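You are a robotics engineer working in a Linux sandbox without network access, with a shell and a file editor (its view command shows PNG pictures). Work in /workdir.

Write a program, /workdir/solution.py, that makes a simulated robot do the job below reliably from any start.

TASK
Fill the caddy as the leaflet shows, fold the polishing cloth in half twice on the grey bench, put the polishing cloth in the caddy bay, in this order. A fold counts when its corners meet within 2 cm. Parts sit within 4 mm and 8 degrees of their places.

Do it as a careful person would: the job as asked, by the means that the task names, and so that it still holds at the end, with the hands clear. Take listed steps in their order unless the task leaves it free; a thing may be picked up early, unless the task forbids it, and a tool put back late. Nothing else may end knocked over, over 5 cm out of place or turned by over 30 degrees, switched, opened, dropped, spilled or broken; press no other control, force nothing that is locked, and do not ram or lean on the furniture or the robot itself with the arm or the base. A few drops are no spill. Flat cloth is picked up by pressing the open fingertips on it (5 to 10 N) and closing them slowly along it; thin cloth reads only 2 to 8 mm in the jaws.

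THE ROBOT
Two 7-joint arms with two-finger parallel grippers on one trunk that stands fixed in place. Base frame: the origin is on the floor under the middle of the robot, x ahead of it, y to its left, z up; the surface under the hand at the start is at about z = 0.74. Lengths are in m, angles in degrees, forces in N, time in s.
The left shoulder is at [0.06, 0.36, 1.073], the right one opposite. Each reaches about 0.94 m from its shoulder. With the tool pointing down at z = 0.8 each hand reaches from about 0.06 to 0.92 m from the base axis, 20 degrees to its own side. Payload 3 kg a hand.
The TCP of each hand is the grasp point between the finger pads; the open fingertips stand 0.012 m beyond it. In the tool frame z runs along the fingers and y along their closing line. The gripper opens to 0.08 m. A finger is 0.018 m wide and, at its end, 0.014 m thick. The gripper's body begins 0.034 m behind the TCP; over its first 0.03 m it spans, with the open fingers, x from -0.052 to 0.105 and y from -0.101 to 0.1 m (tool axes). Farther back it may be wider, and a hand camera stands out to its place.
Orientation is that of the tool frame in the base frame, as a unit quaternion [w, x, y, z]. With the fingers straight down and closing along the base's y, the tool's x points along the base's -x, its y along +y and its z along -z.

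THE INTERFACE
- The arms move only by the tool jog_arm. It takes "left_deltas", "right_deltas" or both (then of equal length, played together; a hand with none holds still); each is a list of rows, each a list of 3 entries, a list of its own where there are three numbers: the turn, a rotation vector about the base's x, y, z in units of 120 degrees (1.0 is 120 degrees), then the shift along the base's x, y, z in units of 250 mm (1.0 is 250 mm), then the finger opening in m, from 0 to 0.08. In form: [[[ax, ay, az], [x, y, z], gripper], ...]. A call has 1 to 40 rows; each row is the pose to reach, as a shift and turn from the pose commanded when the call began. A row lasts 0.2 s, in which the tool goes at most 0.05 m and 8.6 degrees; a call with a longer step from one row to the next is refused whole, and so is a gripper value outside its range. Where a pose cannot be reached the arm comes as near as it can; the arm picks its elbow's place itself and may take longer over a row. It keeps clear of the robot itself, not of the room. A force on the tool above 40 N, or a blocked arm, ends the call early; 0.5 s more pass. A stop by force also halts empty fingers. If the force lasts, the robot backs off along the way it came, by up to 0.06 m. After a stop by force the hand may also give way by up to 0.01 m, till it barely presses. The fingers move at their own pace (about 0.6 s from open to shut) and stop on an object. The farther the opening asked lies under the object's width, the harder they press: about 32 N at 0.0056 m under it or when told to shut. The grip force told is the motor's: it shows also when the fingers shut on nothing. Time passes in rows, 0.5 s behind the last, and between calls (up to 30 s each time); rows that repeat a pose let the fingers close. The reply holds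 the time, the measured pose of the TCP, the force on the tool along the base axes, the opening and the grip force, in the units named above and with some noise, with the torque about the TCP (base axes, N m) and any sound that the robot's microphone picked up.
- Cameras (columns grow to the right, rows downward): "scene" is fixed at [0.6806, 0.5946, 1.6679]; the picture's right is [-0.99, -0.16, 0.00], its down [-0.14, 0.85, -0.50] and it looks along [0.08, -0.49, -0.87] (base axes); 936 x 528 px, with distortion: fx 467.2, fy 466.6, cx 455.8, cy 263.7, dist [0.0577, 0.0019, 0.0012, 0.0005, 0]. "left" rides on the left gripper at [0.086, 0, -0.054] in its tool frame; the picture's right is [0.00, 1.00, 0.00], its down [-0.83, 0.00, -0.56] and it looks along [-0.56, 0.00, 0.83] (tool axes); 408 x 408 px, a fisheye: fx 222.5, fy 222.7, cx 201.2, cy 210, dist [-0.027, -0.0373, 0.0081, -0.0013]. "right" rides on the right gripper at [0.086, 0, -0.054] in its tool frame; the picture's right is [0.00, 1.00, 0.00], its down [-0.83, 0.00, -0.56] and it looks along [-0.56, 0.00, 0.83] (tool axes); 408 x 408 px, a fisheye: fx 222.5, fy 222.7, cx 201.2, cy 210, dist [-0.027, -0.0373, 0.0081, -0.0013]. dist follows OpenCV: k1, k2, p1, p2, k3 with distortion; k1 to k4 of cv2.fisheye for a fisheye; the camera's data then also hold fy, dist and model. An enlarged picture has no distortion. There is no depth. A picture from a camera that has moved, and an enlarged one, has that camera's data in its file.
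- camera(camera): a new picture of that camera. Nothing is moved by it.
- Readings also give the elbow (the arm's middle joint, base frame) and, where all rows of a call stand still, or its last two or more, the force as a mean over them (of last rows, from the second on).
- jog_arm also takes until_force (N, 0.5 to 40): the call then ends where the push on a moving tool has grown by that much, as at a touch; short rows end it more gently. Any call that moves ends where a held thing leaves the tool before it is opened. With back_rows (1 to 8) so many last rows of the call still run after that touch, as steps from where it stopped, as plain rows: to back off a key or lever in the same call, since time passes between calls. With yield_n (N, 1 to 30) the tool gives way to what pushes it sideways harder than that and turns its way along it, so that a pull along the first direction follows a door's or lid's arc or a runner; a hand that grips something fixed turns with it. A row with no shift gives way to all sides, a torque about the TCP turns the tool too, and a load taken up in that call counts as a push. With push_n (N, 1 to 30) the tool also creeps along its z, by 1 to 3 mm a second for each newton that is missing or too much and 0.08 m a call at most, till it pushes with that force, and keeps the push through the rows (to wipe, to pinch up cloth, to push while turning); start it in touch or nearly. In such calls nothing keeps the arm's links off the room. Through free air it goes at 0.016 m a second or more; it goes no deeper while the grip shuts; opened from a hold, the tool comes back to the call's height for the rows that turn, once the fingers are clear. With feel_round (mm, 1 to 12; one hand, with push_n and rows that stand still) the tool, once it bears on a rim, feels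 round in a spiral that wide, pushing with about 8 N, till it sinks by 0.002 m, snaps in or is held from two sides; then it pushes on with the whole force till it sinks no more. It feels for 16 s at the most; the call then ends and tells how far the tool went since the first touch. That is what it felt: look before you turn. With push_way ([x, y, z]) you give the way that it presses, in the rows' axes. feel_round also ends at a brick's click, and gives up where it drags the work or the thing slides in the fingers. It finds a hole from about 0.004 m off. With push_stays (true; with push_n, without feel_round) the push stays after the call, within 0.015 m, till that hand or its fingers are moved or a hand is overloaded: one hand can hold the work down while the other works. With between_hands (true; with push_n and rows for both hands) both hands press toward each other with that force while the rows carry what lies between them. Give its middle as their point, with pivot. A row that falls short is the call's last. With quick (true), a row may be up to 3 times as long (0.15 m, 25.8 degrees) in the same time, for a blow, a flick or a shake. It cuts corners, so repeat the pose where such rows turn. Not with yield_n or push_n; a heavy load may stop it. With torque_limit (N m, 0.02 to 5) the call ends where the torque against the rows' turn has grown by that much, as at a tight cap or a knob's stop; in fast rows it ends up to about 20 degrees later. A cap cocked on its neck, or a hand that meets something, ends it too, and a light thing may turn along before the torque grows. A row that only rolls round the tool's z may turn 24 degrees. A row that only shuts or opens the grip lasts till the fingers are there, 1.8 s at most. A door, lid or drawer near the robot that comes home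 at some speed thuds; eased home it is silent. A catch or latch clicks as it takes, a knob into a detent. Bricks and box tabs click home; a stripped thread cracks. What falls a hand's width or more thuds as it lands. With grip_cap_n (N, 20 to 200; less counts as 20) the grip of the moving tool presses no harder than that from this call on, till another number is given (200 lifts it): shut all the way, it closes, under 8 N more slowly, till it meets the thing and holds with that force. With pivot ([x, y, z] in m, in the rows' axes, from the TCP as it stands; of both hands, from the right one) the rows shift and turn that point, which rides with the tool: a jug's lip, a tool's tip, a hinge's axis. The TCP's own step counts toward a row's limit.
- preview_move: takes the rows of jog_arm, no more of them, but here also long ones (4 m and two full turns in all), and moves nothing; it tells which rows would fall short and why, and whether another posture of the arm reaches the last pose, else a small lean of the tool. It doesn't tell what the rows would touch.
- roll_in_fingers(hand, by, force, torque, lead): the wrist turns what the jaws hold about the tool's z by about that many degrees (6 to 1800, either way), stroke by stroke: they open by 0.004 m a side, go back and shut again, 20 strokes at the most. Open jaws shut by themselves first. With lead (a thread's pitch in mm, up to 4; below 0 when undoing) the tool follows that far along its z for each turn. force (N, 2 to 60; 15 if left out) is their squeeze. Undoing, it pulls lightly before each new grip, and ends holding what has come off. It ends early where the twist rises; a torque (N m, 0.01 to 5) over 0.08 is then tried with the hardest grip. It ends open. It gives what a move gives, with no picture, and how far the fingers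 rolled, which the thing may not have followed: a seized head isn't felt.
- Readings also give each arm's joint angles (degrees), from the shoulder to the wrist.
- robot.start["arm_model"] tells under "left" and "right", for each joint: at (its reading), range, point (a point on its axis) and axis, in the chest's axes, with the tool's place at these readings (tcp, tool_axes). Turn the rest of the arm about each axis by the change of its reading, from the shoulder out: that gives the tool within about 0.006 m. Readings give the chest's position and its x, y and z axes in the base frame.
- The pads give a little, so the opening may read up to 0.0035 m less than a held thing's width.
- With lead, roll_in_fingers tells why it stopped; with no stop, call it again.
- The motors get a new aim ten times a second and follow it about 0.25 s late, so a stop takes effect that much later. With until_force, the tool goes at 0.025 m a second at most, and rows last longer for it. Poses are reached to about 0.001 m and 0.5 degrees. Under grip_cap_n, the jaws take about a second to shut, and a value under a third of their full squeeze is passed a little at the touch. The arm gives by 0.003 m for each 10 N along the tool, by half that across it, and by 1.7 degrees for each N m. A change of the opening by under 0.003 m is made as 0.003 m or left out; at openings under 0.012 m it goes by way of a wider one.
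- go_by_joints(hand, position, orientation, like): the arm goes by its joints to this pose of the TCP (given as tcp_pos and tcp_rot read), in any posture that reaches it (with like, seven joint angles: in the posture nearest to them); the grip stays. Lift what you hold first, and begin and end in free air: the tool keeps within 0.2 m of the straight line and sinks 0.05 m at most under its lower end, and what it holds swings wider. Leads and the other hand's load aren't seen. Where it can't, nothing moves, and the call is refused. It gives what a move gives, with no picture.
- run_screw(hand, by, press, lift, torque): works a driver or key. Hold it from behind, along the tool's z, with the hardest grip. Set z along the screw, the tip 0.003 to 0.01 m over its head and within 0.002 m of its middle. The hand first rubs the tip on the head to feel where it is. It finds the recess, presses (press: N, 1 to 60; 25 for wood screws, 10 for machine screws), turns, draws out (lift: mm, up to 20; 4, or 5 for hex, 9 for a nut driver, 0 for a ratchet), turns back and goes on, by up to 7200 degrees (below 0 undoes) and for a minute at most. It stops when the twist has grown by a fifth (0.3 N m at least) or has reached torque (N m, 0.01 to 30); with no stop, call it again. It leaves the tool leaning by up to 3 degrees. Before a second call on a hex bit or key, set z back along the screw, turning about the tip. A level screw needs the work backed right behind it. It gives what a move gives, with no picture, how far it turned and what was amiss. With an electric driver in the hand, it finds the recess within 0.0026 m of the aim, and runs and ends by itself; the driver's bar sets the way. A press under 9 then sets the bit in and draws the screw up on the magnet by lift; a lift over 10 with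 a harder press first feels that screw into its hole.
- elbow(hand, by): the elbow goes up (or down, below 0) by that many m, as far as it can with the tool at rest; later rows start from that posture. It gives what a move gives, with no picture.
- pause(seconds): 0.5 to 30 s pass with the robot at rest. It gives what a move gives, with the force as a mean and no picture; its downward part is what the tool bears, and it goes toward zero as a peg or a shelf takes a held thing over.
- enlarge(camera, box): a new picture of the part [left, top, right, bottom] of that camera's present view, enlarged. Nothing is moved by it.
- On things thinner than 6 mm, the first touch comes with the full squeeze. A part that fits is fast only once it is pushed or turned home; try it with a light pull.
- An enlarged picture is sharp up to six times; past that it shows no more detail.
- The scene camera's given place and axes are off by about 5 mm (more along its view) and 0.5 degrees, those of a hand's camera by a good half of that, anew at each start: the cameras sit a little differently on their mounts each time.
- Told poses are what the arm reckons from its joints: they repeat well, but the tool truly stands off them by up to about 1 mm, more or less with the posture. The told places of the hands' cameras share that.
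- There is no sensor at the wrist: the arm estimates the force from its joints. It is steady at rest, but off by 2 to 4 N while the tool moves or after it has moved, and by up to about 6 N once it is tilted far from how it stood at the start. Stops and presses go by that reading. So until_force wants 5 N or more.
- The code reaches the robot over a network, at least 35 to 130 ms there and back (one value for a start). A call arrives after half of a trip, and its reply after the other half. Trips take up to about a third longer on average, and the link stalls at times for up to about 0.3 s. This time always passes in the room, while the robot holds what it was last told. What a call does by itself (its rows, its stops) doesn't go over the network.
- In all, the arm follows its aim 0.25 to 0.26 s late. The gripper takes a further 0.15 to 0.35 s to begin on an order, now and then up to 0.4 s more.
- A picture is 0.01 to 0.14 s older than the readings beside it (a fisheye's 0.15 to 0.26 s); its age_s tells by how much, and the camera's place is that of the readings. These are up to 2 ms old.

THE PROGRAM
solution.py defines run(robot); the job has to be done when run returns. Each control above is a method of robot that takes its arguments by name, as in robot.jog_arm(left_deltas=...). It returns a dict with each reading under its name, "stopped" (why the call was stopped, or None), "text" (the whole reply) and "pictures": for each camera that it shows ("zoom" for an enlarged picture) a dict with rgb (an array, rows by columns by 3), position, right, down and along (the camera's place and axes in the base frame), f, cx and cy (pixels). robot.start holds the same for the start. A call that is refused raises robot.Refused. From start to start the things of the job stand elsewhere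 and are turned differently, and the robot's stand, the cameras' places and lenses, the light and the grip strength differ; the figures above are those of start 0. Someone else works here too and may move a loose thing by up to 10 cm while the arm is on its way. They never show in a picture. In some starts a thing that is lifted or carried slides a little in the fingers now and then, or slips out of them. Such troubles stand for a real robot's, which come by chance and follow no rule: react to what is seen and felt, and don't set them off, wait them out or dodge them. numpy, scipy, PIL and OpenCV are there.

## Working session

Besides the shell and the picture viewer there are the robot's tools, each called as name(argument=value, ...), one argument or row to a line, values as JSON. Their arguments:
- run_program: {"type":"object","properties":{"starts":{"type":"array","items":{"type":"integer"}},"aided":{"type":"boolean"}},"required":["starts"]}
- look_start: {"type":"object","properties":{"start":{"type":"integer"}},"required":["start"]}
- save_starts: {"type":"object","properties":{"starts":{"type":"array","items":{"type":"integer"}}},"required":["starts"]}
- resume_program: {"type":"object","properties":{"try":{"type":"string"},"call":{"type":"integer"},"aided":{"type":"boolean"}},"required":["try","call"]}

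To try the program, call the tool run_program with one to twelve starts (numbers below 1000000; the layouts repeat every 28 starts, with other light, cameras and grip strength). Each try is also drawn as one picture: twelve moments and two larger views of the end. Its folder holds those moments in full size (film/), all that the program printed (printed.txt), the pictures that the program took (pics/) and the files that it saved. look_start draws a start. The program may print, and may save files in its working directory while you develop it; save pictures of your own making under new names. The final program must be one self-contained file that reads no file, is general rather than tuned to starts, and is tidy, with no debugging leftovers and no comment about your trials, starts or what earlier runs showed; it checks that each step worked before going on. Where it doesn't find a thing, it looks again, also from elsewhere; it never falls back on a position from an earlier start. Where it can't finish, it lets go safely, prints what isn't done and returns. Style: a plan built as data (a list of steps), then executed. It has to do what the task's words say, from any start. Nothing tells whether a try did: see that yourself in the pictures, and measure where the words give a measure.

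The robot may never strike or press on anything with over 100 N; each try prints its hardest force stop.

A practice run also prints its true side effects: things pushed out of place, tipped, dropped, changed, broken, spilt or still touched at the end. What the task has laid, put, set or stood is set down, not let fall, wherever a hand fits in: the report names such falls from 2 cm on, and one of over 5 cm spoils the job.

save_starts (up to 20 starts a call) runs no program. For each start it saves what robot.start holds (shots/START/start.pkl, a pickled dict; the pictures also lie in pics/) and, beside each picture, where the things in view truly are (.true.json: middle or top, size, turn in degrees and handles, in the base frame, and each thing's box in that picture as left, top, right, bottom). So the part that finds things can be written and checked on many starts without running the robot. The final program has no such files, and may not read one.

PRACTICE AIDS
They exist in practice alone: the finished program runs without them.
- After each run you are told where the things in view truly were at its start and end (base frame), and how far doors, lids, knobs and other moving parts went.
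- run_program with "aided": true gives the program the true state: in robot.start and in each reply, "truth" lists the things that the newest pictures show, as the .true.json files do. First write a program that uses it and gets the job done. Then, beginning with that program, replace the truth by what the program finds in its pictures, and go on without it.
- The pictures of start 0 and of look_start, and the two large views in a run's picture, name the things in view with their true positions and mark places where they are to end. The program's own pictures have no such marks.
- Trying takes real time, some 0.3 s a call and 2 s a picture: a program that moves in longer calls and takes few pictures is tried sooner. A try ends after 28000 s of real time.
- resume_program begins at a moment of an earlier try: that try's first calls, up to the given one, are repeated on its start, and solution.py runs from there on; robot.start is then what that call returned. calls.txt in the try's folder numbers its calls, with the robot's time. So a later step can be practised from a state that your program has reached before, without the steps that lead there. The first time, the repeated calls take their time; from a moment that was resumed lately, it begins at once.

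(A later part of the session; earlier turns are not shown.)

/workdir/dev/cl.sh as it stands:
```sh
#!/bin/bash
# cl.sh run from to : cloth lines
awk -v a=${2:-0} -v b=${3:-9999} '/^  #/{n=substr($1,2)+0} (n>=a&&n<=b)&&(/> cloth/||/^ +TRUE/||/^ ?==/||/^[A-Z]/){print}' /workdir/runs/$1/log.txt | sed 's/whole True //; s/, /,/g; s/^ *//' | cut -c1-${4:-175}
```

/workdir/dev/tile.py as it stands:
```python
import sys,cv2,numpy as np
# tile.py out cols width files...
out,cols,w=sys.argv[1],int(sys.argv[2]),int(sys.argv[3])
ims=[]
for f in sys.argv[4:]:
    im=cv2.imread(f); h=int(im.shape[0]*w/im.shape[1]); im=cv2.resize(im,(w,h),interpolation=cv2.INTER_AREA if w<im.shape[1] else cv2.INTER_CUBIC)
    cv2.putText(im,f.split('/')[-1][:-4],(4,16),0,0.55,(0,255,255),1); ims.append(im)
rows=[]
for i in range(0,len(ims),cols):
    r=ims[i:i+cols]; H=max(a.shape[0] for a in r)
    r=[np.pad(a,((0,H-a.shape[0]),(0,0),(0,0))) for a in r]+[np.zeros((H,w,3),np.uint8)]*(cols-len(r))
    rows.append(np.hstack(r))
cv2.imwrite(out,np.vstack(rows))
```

```bash
cd /workdir; dev/cl.sh 046_start0 205 260 | grep -v "^==" | tail -9; dev/cl.sh 046_start22 225 275 | grep -v "^==" | tail -9; dev/cl.sh 046_start15 318 345 | tail -7; python3 dev/tile.py out/a.png 5 320 $(ls runs/046_start4/c[12]*.png | head -15) $(ls runs/046_start13/c[12]*.png | head -5) $(ls runs/046_start15/c[12]*.png | head -10)
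```

```text
> cloth c218 area 0.0853 tips [[595,118],[591,-173],[880,-199],[883,103]] sides [291,290,303,288] flaw [0.6,0.6,1.1,0.8] skew 25
TRUE [[596,117,741],[591,-171,741],[879,-194,741],[883,99,741]] top 0.749 sides [288,289,293,288] diag 420,398 fold1 289 worst 420
> cloth c237 area 0.0880 tips [[533,104],[531,-186],[823,-199],[822,101]] sides [290,292,300,289] flaw [0.8,0.9,1.1,0.7] skew 11
TRUE [[533,106,741],[531,-186,741],[822,-194,741],[822,99,741]] top 0.747 sides [292,291,293,289] diag 417,407 fold1 291 worst 417
> cloth c239 area 0.0880 tips [[533,104],[531,-187],[823,-199],[822,101]] sides [291,292,300,289] flaw [0.8,0.8,1.1,0.7] skew 11
TRUE [[533,106,741],[531,-186,741],[822,-194,741],[822,99,741]] top 0.747 sides [292,291,293,289] diag 417,407 fold1 291 worst 417
> cloth c257 area 0.0458 tips [[577,113],[576,-192],[726,-191],[725,109]] sides [305,150,300,147] flaw [0.6,0.7,0.8,0.6] skew 3
TRUE [[578,112,745],[576,-182,747],[577,-189,744],[578,107,743]] top 0.75 sides [294,8,296,5] diag 301,289 fold1 8 worst 301
UNDONE the folded cloth's corners do not meet
> cloth c247 area 0.0881 tips [[322,85],[330,-205],[623,-209],[611,92]] sides [291,293,301,289] flaw [0.7,0.8,1.0,0.9] skew 11
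TRUE [[322,86,741],[330,-204,741],[621,-204,741],[609,90,741]] top 0.747 sides [290,291,294,287] diag 417,405 fold1 291 worst 417
> cloth c249 area 0.0881 tips [[322,85],[330,-205],[623,-209],[611,92]] sides [290,293,301,289] flaw [0.7,0.8,0.9,0.9] skew 12
TRUE [[322,86,741],[330,-204,741],[621,-204,741],[609,90,741]] top 0.747 sides [290,291,294,287] diag 417,405 fold1 291 worst 417
> cloth c268 area 0.0460 tips [[348,90],[350,-217],[499,-213],[495,87]] sides [307,149,300,147] flaw [0.5,1.1,0.9,0.6] skew 1
TRUE [[348,89,745],[348,-205,745],[353,-215,742],[347,83,744]] top 0.753 sides [294,12,298,6] diag 304,288 fold1 12 worst 304
UNDONE the folded cloth's corners do not meet
> cloth c272 area 0.0461 tips [[347,89],[350,-218],[499,-212],[493,88]] sides [307,148,300,146] flaw [0.7,1.2,0.8,0.6] skew 0
TRUE [[348,89,745],[348,-205,745],[353,-215,742],[347,83,744]] top 0.753 sides [294,12,298,6] diag 304,288 fold1 12 worst 304
TRUE [[874,59,748],[584,72,741],[574,-220,741],[868,-223,741]] top 0.749 sides [290,292,294,282] diag 410,409 fold1 292 worst 410
> cloth c340 area 0.0461 tips [[563,79],[564,-225],[717,-226],[716,78]] sides [304,153,303,153] flaw [0.6,0.6,0.9,0.5] skew 2
TRUE [[568,76,741],[564,75,747],[564,-218,753],[575,-213,749]] top 0.754 sides [7,293,13,289] diag 294,288 fold1 13 worst 294
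UNDONE the folded cloth's corners do not meet
== put_down at call 340 real 1052
> cloth c344 area 0.0461 tips [[563,79],[564,-225],[716,-226],[716,78]] sides [304,152,304,153] flaw [0.6,0.6,0.7,0.7] skew 1
TRUE [[568,76,741],[564,75,747],[564,-218,753],[575,-213,749]] top 0.754 sides [7,293,13,289] diag 294,288 fold1 13 worst 294
```

View /workdir/out/a.png

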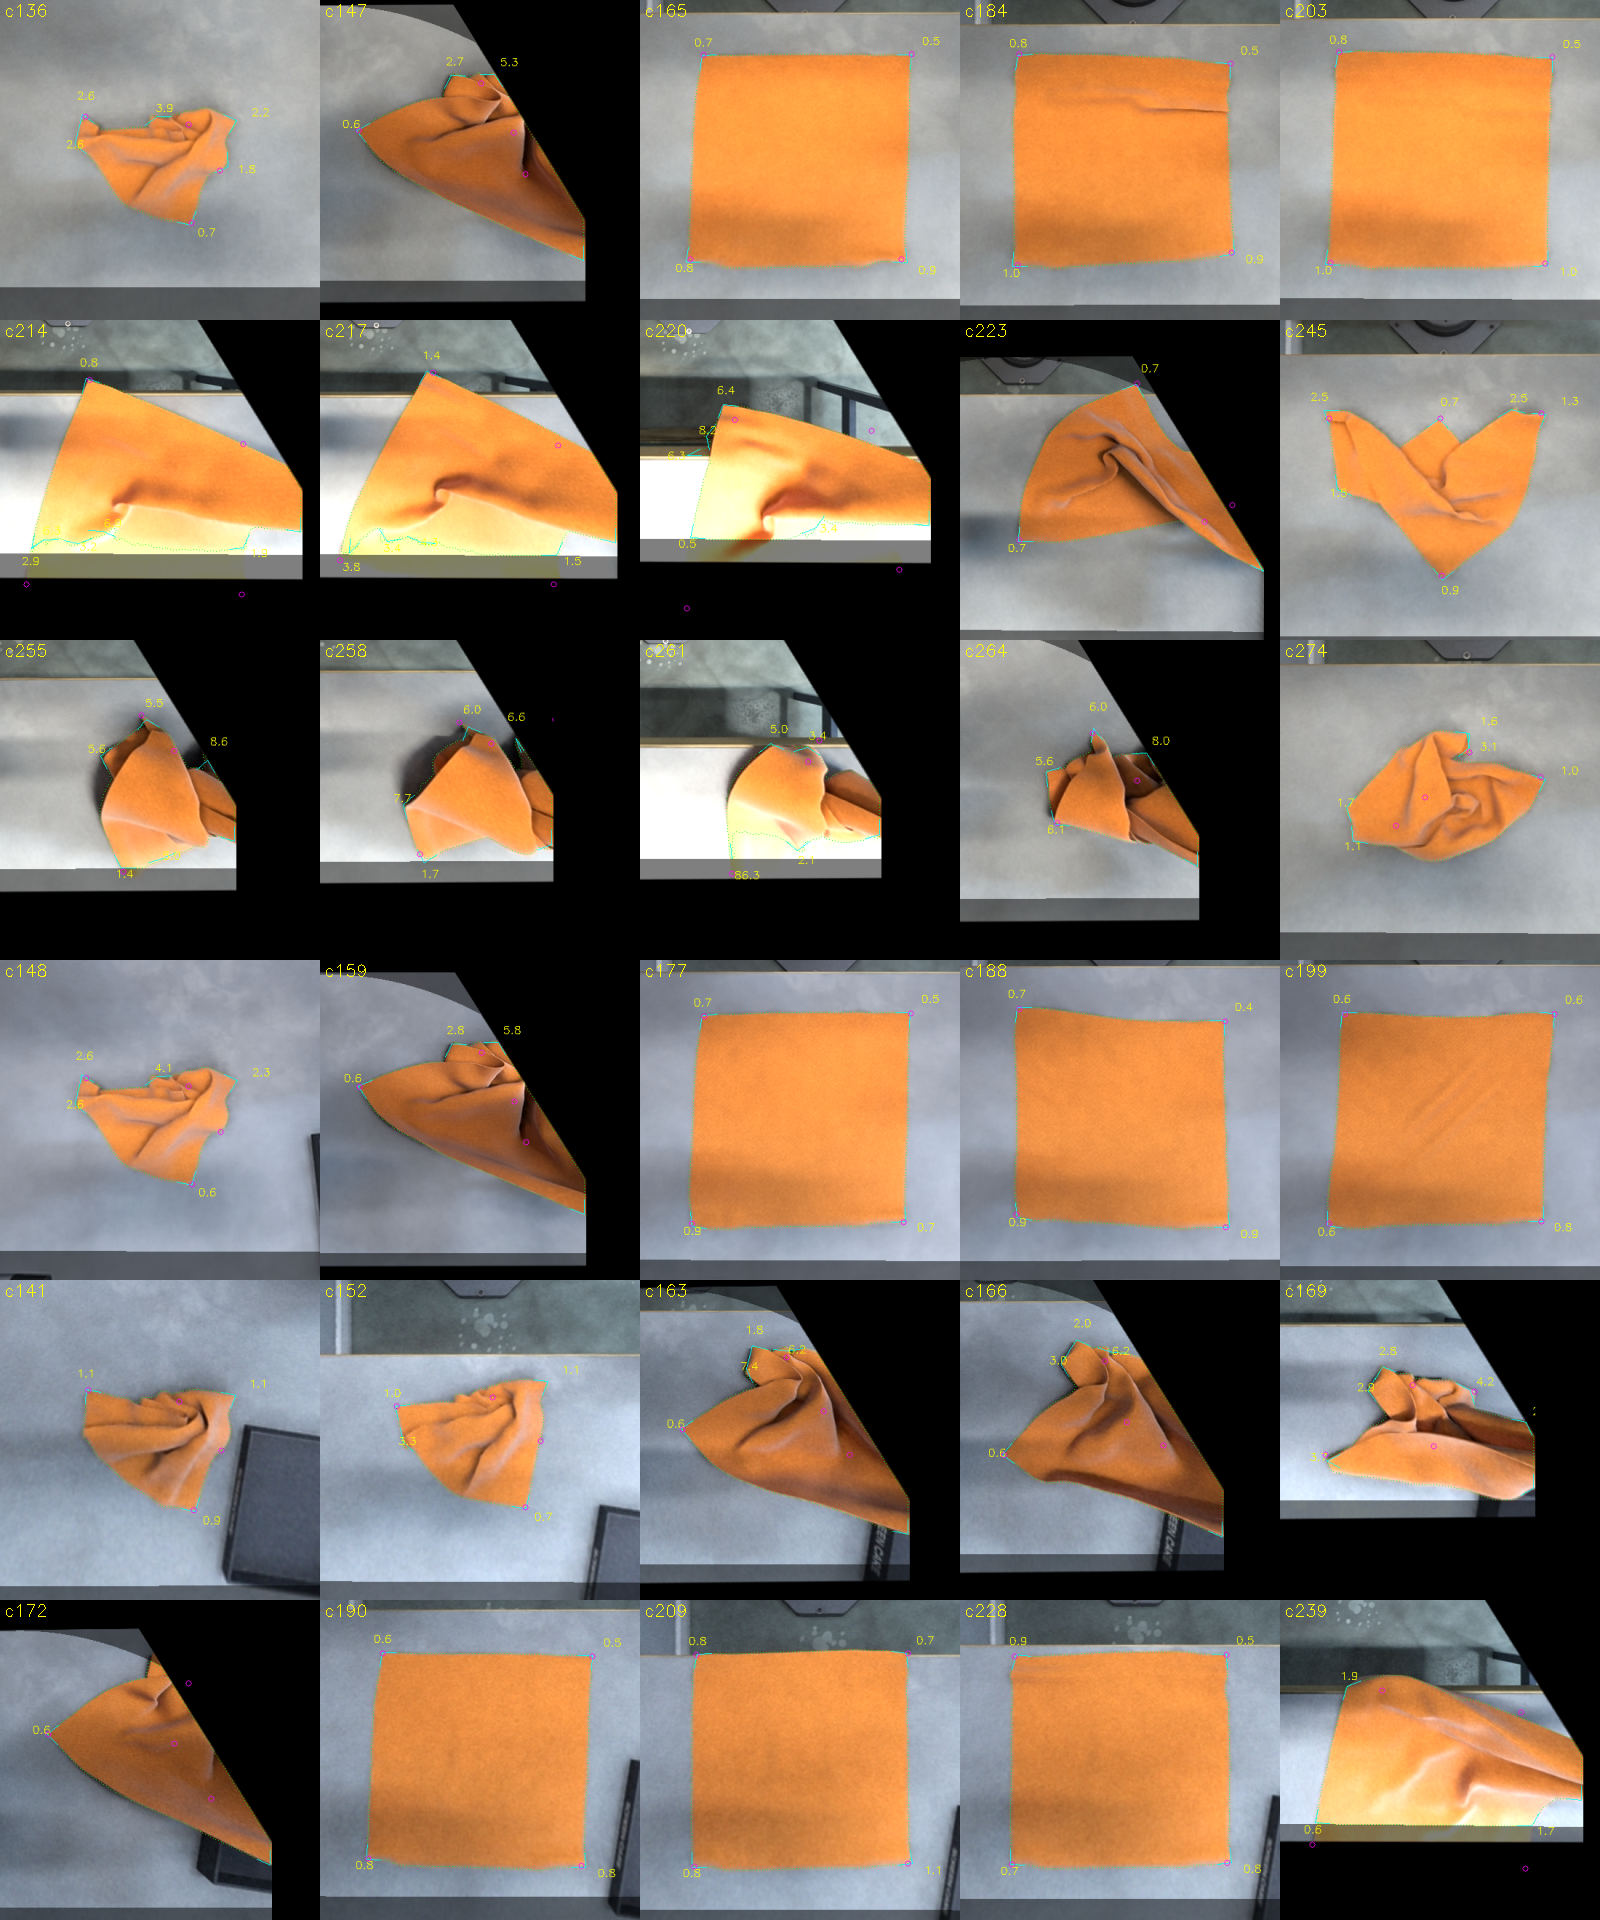

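```bash
cd /workdir; wc -l src/*.py dev/*.py | tail -30; cat src/a_base.py
```

```text
    14 dev/e26.py
    13 dev/e27.py
    15 dev/e28.py
    19 dev/e29.py
    16 dev/e3.py
    21 dev/e30.py
    15 dev/e31.py
     9 dev/e32.py
     9 dev/e33.py
    10 dev/e34.py
    14 dev/e4.py
     9 dev/e5.py
    17 dev/e6.py
    22 dev/e7.py
    18 dev/e8.py
    10 dev/e9.py
   187 dev/lib.py
    14 dev/orth.py
     9 dev/pics.py
    17 dev/sheet.py
    37 dev/t1.py
    12 dev/t2.py
    31 dev/t3.py
    15 dev/t4.py
    10 dev/tab.py
    13 dev/tile.py
    14 dev/util.py
    17 dev/v1.py
    31 dev/v2.py
  2346 total
"""Fill the care caddy, fold the polishing cloth in half twice and lay it in the caddy's bay.

Lengths are in metres and angles in degrees, in the robot's base frame.
"""
from collections import Counter
from contextlib import suppress
from dataclasses import dataclass, replace
from functools import partial
from typing import Callable

import cv2
import numpy as np
from scipy import ndimage
from scipy.optimize import least_squares
from scipy.spatial.transform import Rotation

HANDS = ("left", "right")
SIDE = {"left": 1, "right": -1}
SHOULDER = {hand: np.array([0.06, 0.36 * SIDE[hand], 1.073]) for hand in HANDS}
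FINGERS_DOWN = np.diag([-1.0, 1.0, -1.0])
CAMERA_IN_TOOL = np.array([0.086, 0.0, -0.054])
FULL_STRETCH = 0.70

BENCH = 0.74
CLEAR_HEIGHT = BENCH + 0.135
CADDY_TOP = BENCH + 0.024
CADDY_FLOOR = BENCH + 0.004
CADDY_SIZE = np.array([0.2, 0.256])
SOCKET_ROW = 0.098
BAY_OFFSET = -0.028
BAY_SIDE = 0.192
CLOTH_SIDE = 0.29
CLOTH_HUE = (23, 14)
TOUCH = BENCH + 0.014


@dataclass(frozen=True)
class Part:
    """A round part and the socket that the leaflet shows it in."""
    name: str
    hue: tuple            # middle and half width of its colour
    bands: tuple          # from the foot up: top height, radius, whether it has that colour
    grip_height: float
    socket: float         # place along the row of sockets
    socket_radius: float

    @property
    def radius(self):
        return self.bands[0][1]

    @property
    def height(self):
        return self.bands[-1][0]


SPRAY = Part("pocket spray", (208, 22), ((0.026, 0.016, True), (0.059, 0.016, False), (0.067, 0.016, True),
                                         (0.074, 0.012, True), (0.085, 0.0095, False), (0.098, 0.0065, False)),
             0.066, -0.0655, 0.017)
SWABS = Part("swab tube", (130, 30), ((0.026, 0.0105, False), (0.072, 0.0105, True)), 0.066, 0.0045, 0.0115)
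BRUSH = Part("dusting brush", (358, 11), ((0.047, 0.012, True), (0.062, 0.0115, False), (0.083, 0.013, False)),
             0.054, 0.0685, 0.0135)
PARTS = (SPRAY, SWABS, BRUSH)


class Setback(Exception):
    """An attempt went wrong; the step looks again and has another go."""


class Undone(Setback):
    """The cloth is not as the step needs it or should have left it, and has to be spread out again."""


class Unfinished(Exception):
    """A step cannot be completed."""


# ---------------------------------------------------------------- geometry

def length(v):
    return np.linalg.norm(v, axis=-1)


def unit(v):
    return np.asarray(v, float) / max(length(v), 1e-9)


def heading(angle):
    return np.stack([np.cos(np.radians(angle)), np.sin(np.radians(angle))], -1)


def angle_of(v):
    return np.degrees(np.arctan2(v[1], v[0]))


def wrap(angle):
    return (angle + 180) % 360 - 180


def at(xy, z):
    xy = np.asarray(xy, float)[..., :2]
    return np.concatenate([xy, np.full(xy.shape[:-1] + (1,), float(z))], -1)


def ring(centre, radius):
    return centre + radius * at(heading(np.arange(0, 360, 45)), 0)


def cast(eye, points, z):
    """Where the lines of sight from eye through the points meet the level z."""
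    rays = points - eye
    return (eye + rays * (z - eye[2]) / rays[..., 2:])[..., :2]


def lean_matrix(lean):
    return Rotation.from_rotvec([lean[1], -lean[0], 0], degrees=True).as_matrix()


class Pose:
    """A hand: TCP, yaw (0: camera toward the robot), lean (the way the fingers point) and opening."""

    def __init__(self, p, yaw=0.0, lean=(0, 0), grip=0.08):
        self.p, self.yaw, self.lean, self.grip = np.array(p, float), float(yaw), np.array(lean, float), float(grip)

    @classmethod
    def from_reading(cls, p, quaternion, near_yaw, grip):
        axes = Rotation.from_quat(np.roll(quaternion, -1)).as_matrix()
        lean = unit(axes[:2, 2]) * np.degrees(np.arccos(np.clip(-axes[2, 2], -1, 1)))
        yaw = angle_of((lean_matrix(lean).T @ axes @ FINGERS_DOWN)[:, 0])
        return cls(p, near_yaw + wrap(yaw - near_yaw), lean, grip)

    @classmethod
    def pitched(cls, p, yaw, pitch, grip=0.08):
        """Leaning about the closing line; a positive pitch raises the camera."""
        return cls(p, yaw, heading(yaw) * pitch, grip)

    @property
    def axes(self):
        return lean_matrix(self.lean) @ Rotation.from_euler("z", self.yaw, degrees=True).as_matrix() @ FINGERS_DOWN

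    def but(self, **changes):
        return Pose(**{**vars(self), **changes})

    def shifted(self, shift):
        return self.but(p=self.p + shift)

    def up(self, rise):
        return self.shifted([0, 0, rise])

    def level(self, z):
        return self.but(p=at(self.p, z))

    def turn_to(self, other):
        return abs(other.yaw - self.yaw) + length(other.lean - self.lean)

    def toward(self, goal, share):
        return Pose(self.p + (goal.p - self.p) * share, self.yaw + (goal.yaw - self.yaw) * share,
                    self.lean + (goal.lean - self.lean) * share, goal.grip)


def other_hand(hand):
    return HANDS[hand == "left"]


def azimuth(hand, xy):
    return angle_of(np.asarray(xy)[:2] - SHOULDER[hand][:2])


def reaches(hand, pose):
    along = pose.axes[:, 2]
    span = SHOULDER[hand] - (pose.p - 0.207 * along)
    stretch = length(span - 0.088 * unit(span - along * (span @ along)))
    twist = SIDE[hand] * (pose.yaw - azimuth(hand, pose.p))
    return stretch <= FULL_STRETCH and -200 <= twist <= 110


def least_pitch(hand, points, yaw, most=41):
    """The smallest pitch with which the hand reaches all points, or None."""
    for pitch in sorted(range(-20, most + 1), key=abs):
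        if all(reaches(hand, Pose.pitched(p, yaw, pitch)) for p in points):
            return pitch
    return None


def within_reach(hand, pose):
    """The pose, leaning outward as far as the arm needs."""
    outward = heading(azimuth(hand, pose.p))
    leaning = [pose.but(lean=pose.lean + outward * extra) for extra in range(0, 61, 2)]
    return next((option for option in leaning if reaches(hand, option)), pose)


def over_bench(hand, pose):
    """The pose within reach, raised so far that the leaning hand's body clears the bench."""
    pose = within_reach(hand, pose)
    body = np.array([[x, y, -0.034] for x in (-0.052, 0.105) for y in (-0.101, 0.101)])
    return pose.up(max(0, BENCH + 0.006 - (pose.p + body @ pose.axes.T)[:, 2].min()))


def viewpoint(hand, target, distance, yaw=0.0, pitch=0.0, grip=0.08):
    """A pose whose camera has the target a little above the middle of its picture, clear of the fingers."""
    for extra in range(0, 41, 4):
        pose = Pose.pitched([0, 0, 0], yaw, pitch + extra, grip)
        sight = pose.axes @ unit([-0.36, 0, 0.93])
        pose = pose.but(p=np.asarray(target) - sight * distance - pose.axes @ CAMERA_IN_TOOL)
        if reaches(hand, pose):
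            break
    return pose
```

```bash
cd /workdir; cat src/b_see.py
```

```text
# ---------------------------------------------------------------- pictures

class Picture:
    """A hand camera's picture, corrected by the measured error of the camera's mount."""

    def __init__(self, data, tool, mount):
        self.data, self.tool = data, tool
        self.eye = data["position"] + tool @ mount[:3]
        turn = Rotation.from_rotvec(tool @ mount[3:]).as_matrix()
        self.axes = np.array([data["right"], data["down"], data["along"]]) @ turn.T

    def pixels(self, points):
        local = (points - self.eye) @ self.axes.T
        across = np.maximum(length(local[..., :2]), 1e-9)
        off_axis = np.minimum(np.arctan2(across, local[..., 2]), 1.3)
        if self.data.get("model") == "fisheye":
            radius = off_axis * np.polyval([*self.data["dist"][::-1], 1], off_axis ** 2)
        else:
            radius = np.tan(off_axis)
        focal = [self.data["f"], self.data.get("fy", self.data["f"])]
        return local[..., :2] * (radius / across)[..., None] * focal + [self.data["cx"], self.data["cy"]]

    def shows(self, points):
        """Whether the points lie in the picture, on the side that the fingers leave free."""
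        uv = self.pixels(points)
        inside = (uv > 1).all(-1) & (uv < np.array(self.data["rgb"].shape[1::-1]) - 2).all(-1)
        ray = (points - self.eye) @ self.tool
        ray = ray / length(ray)[..., None]
        return inside & (ray @ [-0.56, 0, 0.83] > 0.56) & (-ray[..., 0] < 1.05 * ray[..., 2])


class Map:
    """A picture redrawn on a level plane, with rows along x and columns along y."""

    def __init__(self, picture, middle, half, z, cell):
        self.eye, self.z, self.cell = picture.eye, z, cell
        self.low = np.asarray(middle, float)[:2] - half
        counts = np.round(2 * np.ones(2) * half / cell).astype(int) + 1
        self.xy = self.low + cell * np.moveaxis(np.indices(counts), 0, -1)
        points = at(self.xy, z)
        uv = picture.pixels(points).astype(np.float32)
        self.rgb = cv2.remap(picture.data["rgb"].astype(np.float32), uv[..., 0], uv[..., 1], cv2.INTER_LINEAR)
        self.seen = picture.shows(points)
        self.light = np.log(self.rgb.mean(-1) + 6)

    def index(self, xy):
        return (xy - self.low) / self.cell

    def sample(self, layer, xy):
        return ndimage.map_coordinates(layer, np.moveaxis(self.index(xy), -1, 0), order=1, mode="nearest")

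    def filled(self, outline):
        """A mask of the convex shape with this outline."""
        mask = np.zeros(self.seen.shape, np.uint8)
        hull = cv2.convexHull(np.round(16 * self.index(outline)[:, ::-1]).astype(np.int32))
        return cv2.fillConvexPoly(mask, hull, 1, shift=4).astype(bool)

    def coloured(self, hue, saturation=0.28, darkest=0.1):
        """A mask of the cells with this hue, once the colour cast of the grey bench is taken out."""
        lit = self.rgb[(self.rgb.min(-1) > 25) & (self.rgb.min(-1) > 0.65 * self.rgb.max(-1))]
        grey = np.median(lit, 0) if len(lit) > 50 else np.ones(3)
        hsv = cv2.cvtColor((self.rgb * grey.mean() / grey / 255).astype(np.float32), cv2.COLOR_RGB2HSV)
        return (abs(wrap(hsv[..., 0] - hue[0])) < hue[1]) & (hsv[..., 1] > saturation) & (hsv[..., 2] > darkest)

    @property
    def cloth(self):
        return self.coloured(CLOTH_HUE, 0.45, 0.04)


def blobs(mask):
    """The mask's connected parts, largest first."""
    labels, count = ndimage.label(mask)
    sizes = np.bincount(labels.ravel())[1:]
    return [labels == label + 1 for label in np.argsort(-sizes)[:min(count, 4)]]


def peak(values):
    """The place of the largest value, between the samples."""
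    top = int(np.clip(np.argmax(values), 1, len(values) - 2))
    before, here, after = values[top - 1:top + 2]
    return top + np.clip(0.5 * (before - after) / min(before - 2 * here + after, -1e-9), -0.5, 0.5)


# ---------------------------------------------------------------- the bench's edge

def woodenness(view):
    return np.log(view.rgb[..., :2].mean(-1) + 6) - np.log(view.rgb[..., 2] + 6)


def find_front(picture):
    """The x of the bench's front edge, where a wooden rim runs between the floor and the grey top."""
    view = Map(picture, (0.45, picture.eye[1]), (0.3, 0.16), BENCH, 0.001)
    cloth = ndimage.binary_dilation(ndimage.binary_opening(view.cloth, iterations=4), iterations=16)
    wood = np.ma.median(np.ma.array(woodenness(view), mask=cloth | ~view.seen), 1)
    rim = ndimage.gaussian_filter1d(wood.filled(0), 1.5)
    rim = rim - np.maximum(np.roll(rim, 8), np.roll(rim, -8))
    rim[~ndimage.binary_erosion((view.seen & ~cloth).mean(1) > 0.5, iterations=10)] = 0
    return view.low[0] + view.cell * (peak(rim) + 2) if rim.max() > 0.06 else None


def trace_front(picture, front, window):
    """Points on the border between the wooden rim and the grey top."""
    view = Map(picture, (front, picture.eye[1]), (window, 0.3), BENCH, 0.0004)
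    fall = -ndimage.gaussian_filter1d(woodenness(view), 2, axis=0, order=1)
    points = []
    for first in range(0, fall.shape[1] - 40, 40):
        strip = np.s_[:, first:first + 40]
        if view.seen[strip].all():
            points.append([view.low[0] + view.cell * peak(fall[strip].mean(1)), view.xy[strip][..., 1].mean(), BENCH])
    return np.array(points).reshape(-1, 3)


def fit_mount(pictures, front):
    """The error of the camera's mount with which all pictures show the edge in one place, and that place."""
    def misfit(guess):
        errors = [guess[1:] / np.repeat([0.003, 0.005], 3)]
        for picture, points in zip(pictures, traces):
            eye = picture.eye + picture.tool @ guess[1:4]
            rays = (points - picture.eye) @ Rotation.from_rotvec(picture.tool @ guess[4:]).as_matrix().T
            errors.append((cast(eye, eye + rays, BENCH)[:, 0] - guess[0]) / 0.001)
        return np.concatenate(errors)

    traces = [trace_front(picture, front, 0.03) for picture in pictures]
    fit = least_squares(misfit, np.r_[front, np.zeros(6)], loss="cauchy", x_scale=0.003)
    if min(map(len, traces)) < 3 or np.percentile(abs(fit.fun), 75) > 1.5:
        raise Setback("the views of the bench's edge do not agree")
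    return fit.x[1:], fit.x[0]


# ---------------------------------------------------------------- the caddy

@dataclass(frozen=True)
class Caddy:
    centre: np.ndarray
    yaw: float

    def point(self, along, across):
        return self.centre + heading(self.yaw) * along + heading(self.yaw + 90) * across

    def socket(self, part):
        return self.point(part.socket, SOCKET_ROW)

    @property
    def bay(self):
        return self.point(0, BAY_OFFSET)

    def covers(self, xy, margin):
        return (abs(heading([self.yaw, self.yaw + 90]) @ (xy - self.centre)) < CADDY_SIZE / 2 + margin).all()

    def border(self, grow=0.0):
        """Points all round the outer rim, or that far outside it."""
        half = CADDY_SIZE / 2 + grow
        run = np.linspace(-0.9, 0.9, 16)[:, None] * CADDY_SIZE / 2
        return np.array([self.point(*(np.where(np.arange(2) == axis, sign * half, spot)))
                         for axis in (0, 1) for sign in (-1, 1) for spot in run])


def rim_contrast(view, layer, centres, radius, angles=np.arange(0, 360, 10), width=0.001):
    """For each centre, by how much the layer rises outward across the circle, angle by angle."""
    outward = heading(angles)
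    rim = np.asarray(centres)[..., None, :]
    return view.sample(layer, rim + outward * (radius + width)) - view.sample(layer, rim + outward * (radius - width))


def grid_around(centre, span, step):
    offsets = np.arange(-span, span + step / 2, step)
    return centre + np.stack(np.meshgrid(offsets, offsets), -1).reshape(-1, 2)


def best_place(score, guess, span, step):
    """The best place within span of the guess, and its score: first on a coarse grid, then on a fine one."""
    for reach, pitch in ((span, step), (step, step / 5)):
        places = grid_around(guess, reach, pitch)
        scores = score(places)
        guess = places[np.argmax(scores)]
    return guess, scores.max()


def find_caddy(picture, front):
    """The caddy: a dark rectangle of its size on the bench, with a row of sockets along one end."""
    view = Map(picture, (front + 0.3, 0.28), (0.3, 0.5), CADDY_TOP - 0.008, 0.004)
    weight = view.seen.astype(np.float32)
    radius = 44
    cells = (np.moveaxis(np.indices((2 * radius + 1,) * 2), 0, -1) - radius) * view.cell
    best = (0.3, None, None)
    for yaw in range(0, 180, 3):
        outside = (abs(cells @ np.array([heading(yaw), heading(yaw + 90)]).T) - CADDY_SIZE / 2).max(-1)
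        means = []
        for band in ((outside > 0.002) & (outside < 0.016), (outside > -0.016) & (outside < -0.002)):
            kernel = (band / band.sum()).astype(np.float32)
            share = cv2.filter2D(weight, -1, kernel, borderType=cv2.BORDER_CONSTANT)
            total = cv2.filter2D(view.light * weight, -1, kernel, borderType=cv2.BORDER_CONSTANT)
            means.append(np.where(share > 0.7, total / np.maximum(share, 0.1), np.nan))
        score = np.nan_to_num(means[0] - means[1])
        if score.max() > best[0]:
            best = (score.max(), view.xy.reshape(-1, 2)[np.argmax(score)], yaw)
    if best[1] is None:
        return None
    view = Map(picture, best[1], 0.19, CADDY_TOP, 0.001)
    options = []
    for yaw in best[2] + np.add.outer([0, 180], np.arange(-3, 3.1, 0.75)).ravel():
        def sockets(centres):
            return sum(rim_contrast(view, view.light, centres + Caddy(0, yaw).socket(part), part.socket_radius,
                                    width=0.002).clip(-0.25, 0.25).mean(-1) for part in PARTS) / len(PARTS)
        centre, score = best_place(sockets, best[1], 0.012, 0.002)
        options.append((score, Caddy(centre, wrap(yaw))))
    score, caddy = max(options, key=lambda option: option[0])
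    return caddy if score > 0.05 and picture.shows(at(caddy.border(), CADDY_TOP)).mean() > 0.9 else None


def find_socket(picture, part, guess):
    """The middle of the part's socket near the guess, from the side of its rim that the part leaves in view."""
    view = Map(picture, guess, 0.035, CADDY_TOP, 0.00025)
    light = ndimage.gaussian_filter(view.light, 1.5)
    facing = angle_of(picture.eye[:2] - guess) + np.arange(-115, 116, 5)
    centre, score = best_place(lambda centres: rim_contrast(view, light, centres, part.socket_radius, facing, 0.0006)
                               .clip(-0.2, 0.2).mean(-1), guess, 0.008, 0.0005)
    return centre if score > 0.07 else None


# ---------------------------------------------------------------- the parts

@dataclass(frozen=True)
class Sighting:
    foot: np.ndarray
    axis: np.ndarray

    @property
    def upright(self):
        return self.axis[2] > 0.9


def coloured_shape(view, part, sighting):
    """A mask of where the part would show its colour."""
    first = unit(np.cross(sighting.axis, [0.3, 0.5, 0.8]))
    circle = heading(np.arange(0, 360, 20)) @ np.array([first, np.cross(sighting.axis, first)])
    bands = zip([0] + [band[0] for band in part.bands], part.bands)
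    eye_height = (view.eye - sighting.foot) @ sighting.axis
    mask = np.zeros(view.seen.shape, bool)
    for bottom, (top, radius, coloured) in sorted(bands, key=lambda b: -abs((b[0] + b[1][0]) / 2 - eye_height)):
        rings = [sighting.foot + sighting.axis * height + circle * radius for height in (bottom, top)]
        mask[view.filled(cast(view.eye, np.vstack(rings), view.z))] = coloured
    return mask


def match_part(view, mask, part, sighting):
    """Slides the sighting onto the mask; gives how well they overlap, and the new sighting."""
    for _ in range(3):
        shape = coloured_shape(view, part, sighting)
        if not shape.any():
            return 0, sighting
        sighting = replace(sighting, foot=sighting.foot + at(view.xy[mask].mean(0) - view.xy[shape].mean(0), 0))
    shape = coloured_shape(view, part, sighting)
    return (shape & mask).sum() / (shape | mask).sum(), sighting


def find_part(picture, part, front, floor=BENCH):
    """The part, standing or lying, by the shape of its coloured bands; None if the picture doesn't show it."""
    z = floor + 0.03
    wide = Map(picture, (front + 0.22, 0.05), (0.3, 0.68), z, 0.002)
    for blob in blobs(ndimage.binary_dilation(wide.coloured(part.hue), iterations=12)):
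        middle = wide.xy[blob].mean(0)
        view = Map(picture, middle, 0.1, z, 0.001)
        mask = ndimage.binary_closing(ndimage.binary_opening(view.coloured(part.hue)), iterations=3)
        if mask.sum() < 150:
            continue
        standing = match_part(view, mask, part, Sighting(at(middle, floor), np.array([0, 0, 1.0])))
        lying = [match_part(view, mask, part, Sighting(at(middle - heading(way) * 0.04, floor + part.radius),
                                                       at(heading(way), 0))) for way in range(0, 360, 8)]
        overlap, sighting = max([(standing[0] + 0.04, standing[1])] + lying, key=lambda match: match[0])
        if overlap > 0.6 and front < sighting.foot[0] < front + 0.5:
            return sighting
    return None


def find_foot(picture, part, guess):
    """The middle of a held part's foot near the guess, from the half of its rim that faces the camera."""
    view = Map(picture, guess, 0.035, guess[2], 0.00025)
    light = ndimage.gaussian_filter(np.log(view.rgb.max(-1) + 6), 1.5)
    facing = angle_of(picture.eye - guess) + np.arange(-75, 76, 5)
    centre, score = best_place(lambda centres: -rim_contrast(view, light, centres, part.radius, facing, 0.0006)
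                               .clip(-0.5, 0.5).mean(-1), guess[:2], 0.012, 0.0005)
    return at(centre, guess[2]) if score > 0.12 else None
```

```bash
cd /workdir; cat src/c_cloth.py src/d_rig.py
```

```text
# ---------------------------------------------------------------- the cloth

@dataclass(frozen=True)
class Corner:
    """A bend of the cloth's outline."""
    tip: np.ndarray
    edges: np.ndarray     # the ways along the outline from the tip: counter-clockwise, then clockwise
    flaw: float           # about 1 or less for a square, sharp and smooth corner


class Cloth:
    """The cloth as one picture shows it: its outline, counter-clockwise and a millimetre a step."""

    def __init__(self, view, mask):
        self.view, self.mask = view, mask
        self.whole = view.seen[ndimage.binary_dilation(mask, iterations=3)].all() and not (
            mask[[0, -1]].any() or mask[:, [0, -1]].any())
        self.area = mask.sum() * view.cell ** 2
        self.centre = view.xy[mask].mean(0)
        border = max(cv2.findContours(mask.astype(np.uint8), cv2.RETR_EXTERNAL, cv2.CHAIN_APPROX_NONE)[0], key=len)
        border = ndimage.gaussian_filter1d(view.low + view.cell * border[:, 0, ::-1], 1.5, axis=0, mode="wrap")
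        run = np.r_[0, np.cumsum(length(np.diff(border, axis=0)))]
        self.outline = np.stack([np.interp(np.arange(0, run[-1], 0.001), run, values) for values in border.T], -1)
        self.yaw = cv2.minAreaRect((1000 * self.outline).astype(np.float32))[2]
        smooth = ndimage.gaussian_filter(view.light, 1.5)
        self.relief = np.hypot(*np.gradient(smooth)) * ndimage.binary_erosion(mask, iterations=6)

    def corner(self, index):
        """The corner that the straight runs on both sides of this point of the outline make."""
        runs = [self.outline.take(index + sign * np.arange(6, 32), 0, mode="wrap") for sign in (1, -1)]
        edges = np.array([unit(np.polyfit(np.arange(len(run)), run, 1)[0]) for run in runs])
        middles = [run.mean(0) for run in runs]
        along = np.linalg.lstsq((edges * [[1], [-1]]).T, middles[1] - middles[0], rcond=None)[0]
        tip = middles[0] + along[0] * edges[0]
        angle = (angle_of(edges[1]) - angle_of(edges[0])) % 360
        crooked = max(np.std(run @ [-edge[1], edge[0]]) for run, edge in zip(runs, edges))
        blunt = length(self.outline - tip).min()
        relief = self.relief[length(self.view.xy - tip) < 0.04]
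        flaw = length([(angle - 90) / 20, crooked / 0.001, blunt / 0.005, relief.max(initial=0) / 0.05])
        return Corner(tip if blunt < 0.008 else self.outline[index], edges, flaw)

    def corners(self):
        """All sharp outward bends of the outline, those most like a true corner first."""
        ahead, behind = (np.roll(self.outline, shift, 0) - self.outline for shift in (-16, 16))
        bend = 180 - (angle_of(behind.T) - angle_of(ahead.T)) % 360
        tops = np.flatnonzero((bend > 45) & (bend == ndimage.maximum_filter1d(bend, 25, mode="wrap")))
        found = [self.corner(index) for index in tops if self.view.sample(self.view.seen * 1.0, self.outline[[index]]) == 1]
        return sorted(found, key=lambda corner: corner.flaw)

    def facing(self, way):
        """The heading of the side of the cloth's box that is nearest to this one."""
        return way + (self.yaw - way + 45) % 90 - 45

    def quad(self, way=0.0):
        """The four outermost corners, seen along the way: near left, near right, far right, far left."""
        return [self.corner(np.argmax(self.outline @ heading(self.facing(way) + turn))) for turn in (135, 225, 315, 45)]

    def tips(self, way=0.0):
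        return np.array([corner.tip for corner in self.quad(way)])

    def sides(self, way=0.0):
        """The lengths of the near, right, far and left side."""
        tips = self.tips(way)
        return length(tips - np.roll(tips, -1, 0))

    @property
    def is_flat(self):
        return self.area > 0.94 * CLOTH_SIDE ** 2 and (abs(self.sides() - CLOTH_SIDE) < 0.012).all()

    @property
    def skew(self):
        """By how much the diagonal from the near left corner is the longer one."""
        tips = self.tips()
        return length(tips[0] - tips[2]) - length(tips[1] - tips[3])


def cloth_mask(view, front):
    """Where the cloth shows; its pale sheen counts too, except by the wooden rim."""
    mask = view.cloth | view.coloured(CLOTH_HUE, 0.26) & (view.xy[..., 0] > front + 0.006)
    return ndimage.binary_closing(ndimage.binary_opening(mask & view.seen), iterations=2)


def find_cloth(picture, middle, front, z=BENCH + 0.002):
    view = Map(picture, middle, 0.32, z, 0.001)
    found = blobs(ndimage.binary_fill_holes(cloth_mask(view, front)))
    return Cloth(view, found[0]) if found and found[0].sum() > 2000 else None


def lies_as_before(picture, cloth, spot, span, front):
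    """Whether the picture shows the cloth around this spot where it was seen earlier."""
    view = Map(picture, spot, span, cloth.view.z, 0.001)
    changed = cloth_mask(view, front) != (cloth.view.sample(cloth.mask * 1.0, view.xy) > 0.5)
    return ndimage.binary_erosion(changed & view.seen & (view.xy[..., 0] > front), iterations=4).sum() < 60


# ---------------------------------------------------------------- the arms

class Rig:
    """The two arms and their cameras, driven by poses in the base frame."""

    def __init__(self, robot):
        self.robot, self.reading = robot, robot.start
        self.mount = {hand: np.zeros(6) for hand in HANDS}
        self.aim = {hand: Pose([0, 0, 0]) for hand in HANDS}
        self.aim = {hand: self.measured(hand) for hand in HANDS}

    def measured(self, hand):
        return Pose.from_reading(self.reading[hand + "_tcp_pos"], self.reading[hand + "_tcp_rot"],
                                 self.aim[hand].yaw, self.aim[hand].grip)

    def width(self, hand):
        return self.reading[hand + "_grip_width"]

    def rows(self, paths, step, turn):
        """The paths cut into rows that are short enough, the hands in step."""
        rows, now = {hand: [] for hand in paths}, self.aim
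        for leg in range(max(map(len, paths.values()))):
            goal = {hand: path[min(leg, len(path) - 1)] for hand, path in paths.items()}
            count = 1 + int(max(max(length(goal[h].p - now[h].p) / step, now[h].turn_to(goal[h]) / turn) for h in paths))
            for hand in paths:
                rows[hand] += [now[hand].toward(goal[hand], (i + 1) / count) for i in range(count)]
            now = goal
        return rows

    def deltas(self, rows):
        def row(start, pose):
            turn = Rotation.from_matrix(pose.axes @ start.axes.T).as_rotvec(degrees=True)
            return [(turn / 120).tolist(), ((pose.p - start.p) / 0.25).tolist(), pose.grip]
        return {hand + "_deltas": [row(self.aim[hand], pose) for pose in poses] for hand, poses in rows.items()}

    def travel(self, paths, step=0.04, turn=8.0, rest=0, **options):
        """Takes each hand through its poses, then stays for some rows; gives the reason if it was stopped early."""
        paths = {hand: path if isinstance(path, list) else [path] for hand, path in paths.items()}
        paths = {hand: path + path[-1:] * rest for hand, path in paths.items()}
        while all(paths.values()):
            rows = self.rows(paths, step, turn)
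            count = min(next((i for i, pose in enumerate(poses) if i == 40 or self.aim[hand].turn_to(pose) > 150),
                             len(poses)) for hand, poses in rows.items())
            self.reading = self.robot.jog_arm(**self.deltas({h: rows[h][:count] for h in rows}), **options)
            for hand in rows:
                self.aim[hand] = rows[hand][count - 1]
                there = self.measured(hand)
                astray = length(there.p - self.aim[hand].p) > 0.003 or there.turn_to(self.aim[hand]) > 2
                if self.reading["stopped"] or astray or "push_n" in options:
                    self.aim[hand] = there
            if self.reading["stopped"]:
                return self.reading["stopped"]
            paths = {hand: poses[count:] for hand, poses in rows.items()}
        return None

    def move(self, paths, **options):
        """Like travel, where a stop means that something went wrong."""
        stopped = self.travel(paths, **options)
        if stopped:
            raise Setback(stopped)

    def feel(self, hand, goal, force=6):
        """Goes slowly toward the goal; true if the hand or its load touched something on the way."""
        stopped = self.travel({hand: goal}, step=0.005, until_force=force)
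        if stopped and "as much as was asked" not in stopped:
            raise Setback(stopped)
        return bool(stopped)

    def settle_elbow(self, hand):
        """Brings the elbow back over the arm's line, from where it does not swing out to the side."""
        if abs(self.reading[hand + "_joint angles"][2]) > 40:
            side, pose = SIDE[hand], self.aim[hand]
            turn = azimuth(hand, pose.p)
            with suppress(self.robot.Refused):
                self.reading = self.robot.go_by_joints(
                    hand=hand, position=self.reading[hand + "_tcp_pos"], orientation=self.reading[hand + "_tcp_rot"],
                    like=[-side * turn, 20, 0, 110, 0, 50, side * (pose.yaw - turn)])
            self.aim[hand] = self.measured(hand)

    def go(self, poses, clear=CLEAR_HEIGHT, rest=2):
        """Takes the hands to their poses by a way that keeps each TCP at the clear height or above it."""
        low = [hand for hand in poses if self.aim[hand].p[2] < clear - 0.005]
        if low:
            self.move({hand: self.aim[hand].level(clear) for hand in low})
        high = {hand: within_reach(hand, pose.level(max(pose.p[2], clear))) for hand, pose in poses.items()}
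        for legs in range(1 + int(max(self.aim[hand].turn_to(high[hand]) for hand in poses) / 70), 0, -1):
            for hand in poses:
                self.settle_elbow(hand)
            if legs > 1:
                self.move({hand: self.aim[hand].toward(high[hand], 1 / legs) for hand in poses})
        self.move({hand: [high[hand], pose] for hand, pose in poses.items()}, rest=rest)

    def press(self, hands, force, rows):
        """Lets the hands sink until they bear on what lies under them with that force."""
        self.move({hand: self.aim[hand] for hand in hands}, rest=rows - 1, push_n=force)

    def grip(self, hand, opening, **options):
        self.travel({hand: self.aim[hand].but(grip=opening)}, **options)

    def look(self, hand, around=None):
        """A picture from the hand; enlarged so as to hold the given points, if any."""
        pose, lens = self.measured(hand), self.robot.start["pictures"][hand]
        if around is None:
            return Picture(self.robot.camera(camera=hand)["pictures"][hand], pose.axes, self.mount[hand])
        axes = np.array([[0, 1, 0], [-0.827, 0, -0.562], [-0.562, 0, 0.827]]) @ pose.axes.T
        place = dict(zip(("right", "down", "along"), axes), position=pose.p + pose.axes @ CAMERA_IN_TOOL)
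        uv = Picture({**lens, **place}, pose.axes, self.mount[hand]).pixels(np.asarray(around))
        size = np.array(lens["rgb"].shape[1::-1])
        half = np.clip(np.ptp(uv, axis=0).max() / 2 + 6, 35, 155)
        middle = np.clip((uv.min(0) + uv.max(0)) / 2, half, size - half)
        box = [int(edge) for edge in (*(middle - half), *(middle + half))]
        return Picture(self.robot.enlarge(camera=hand, box=box)["pictures"]["zoom"], pose.axes, self.mount[hand])
```

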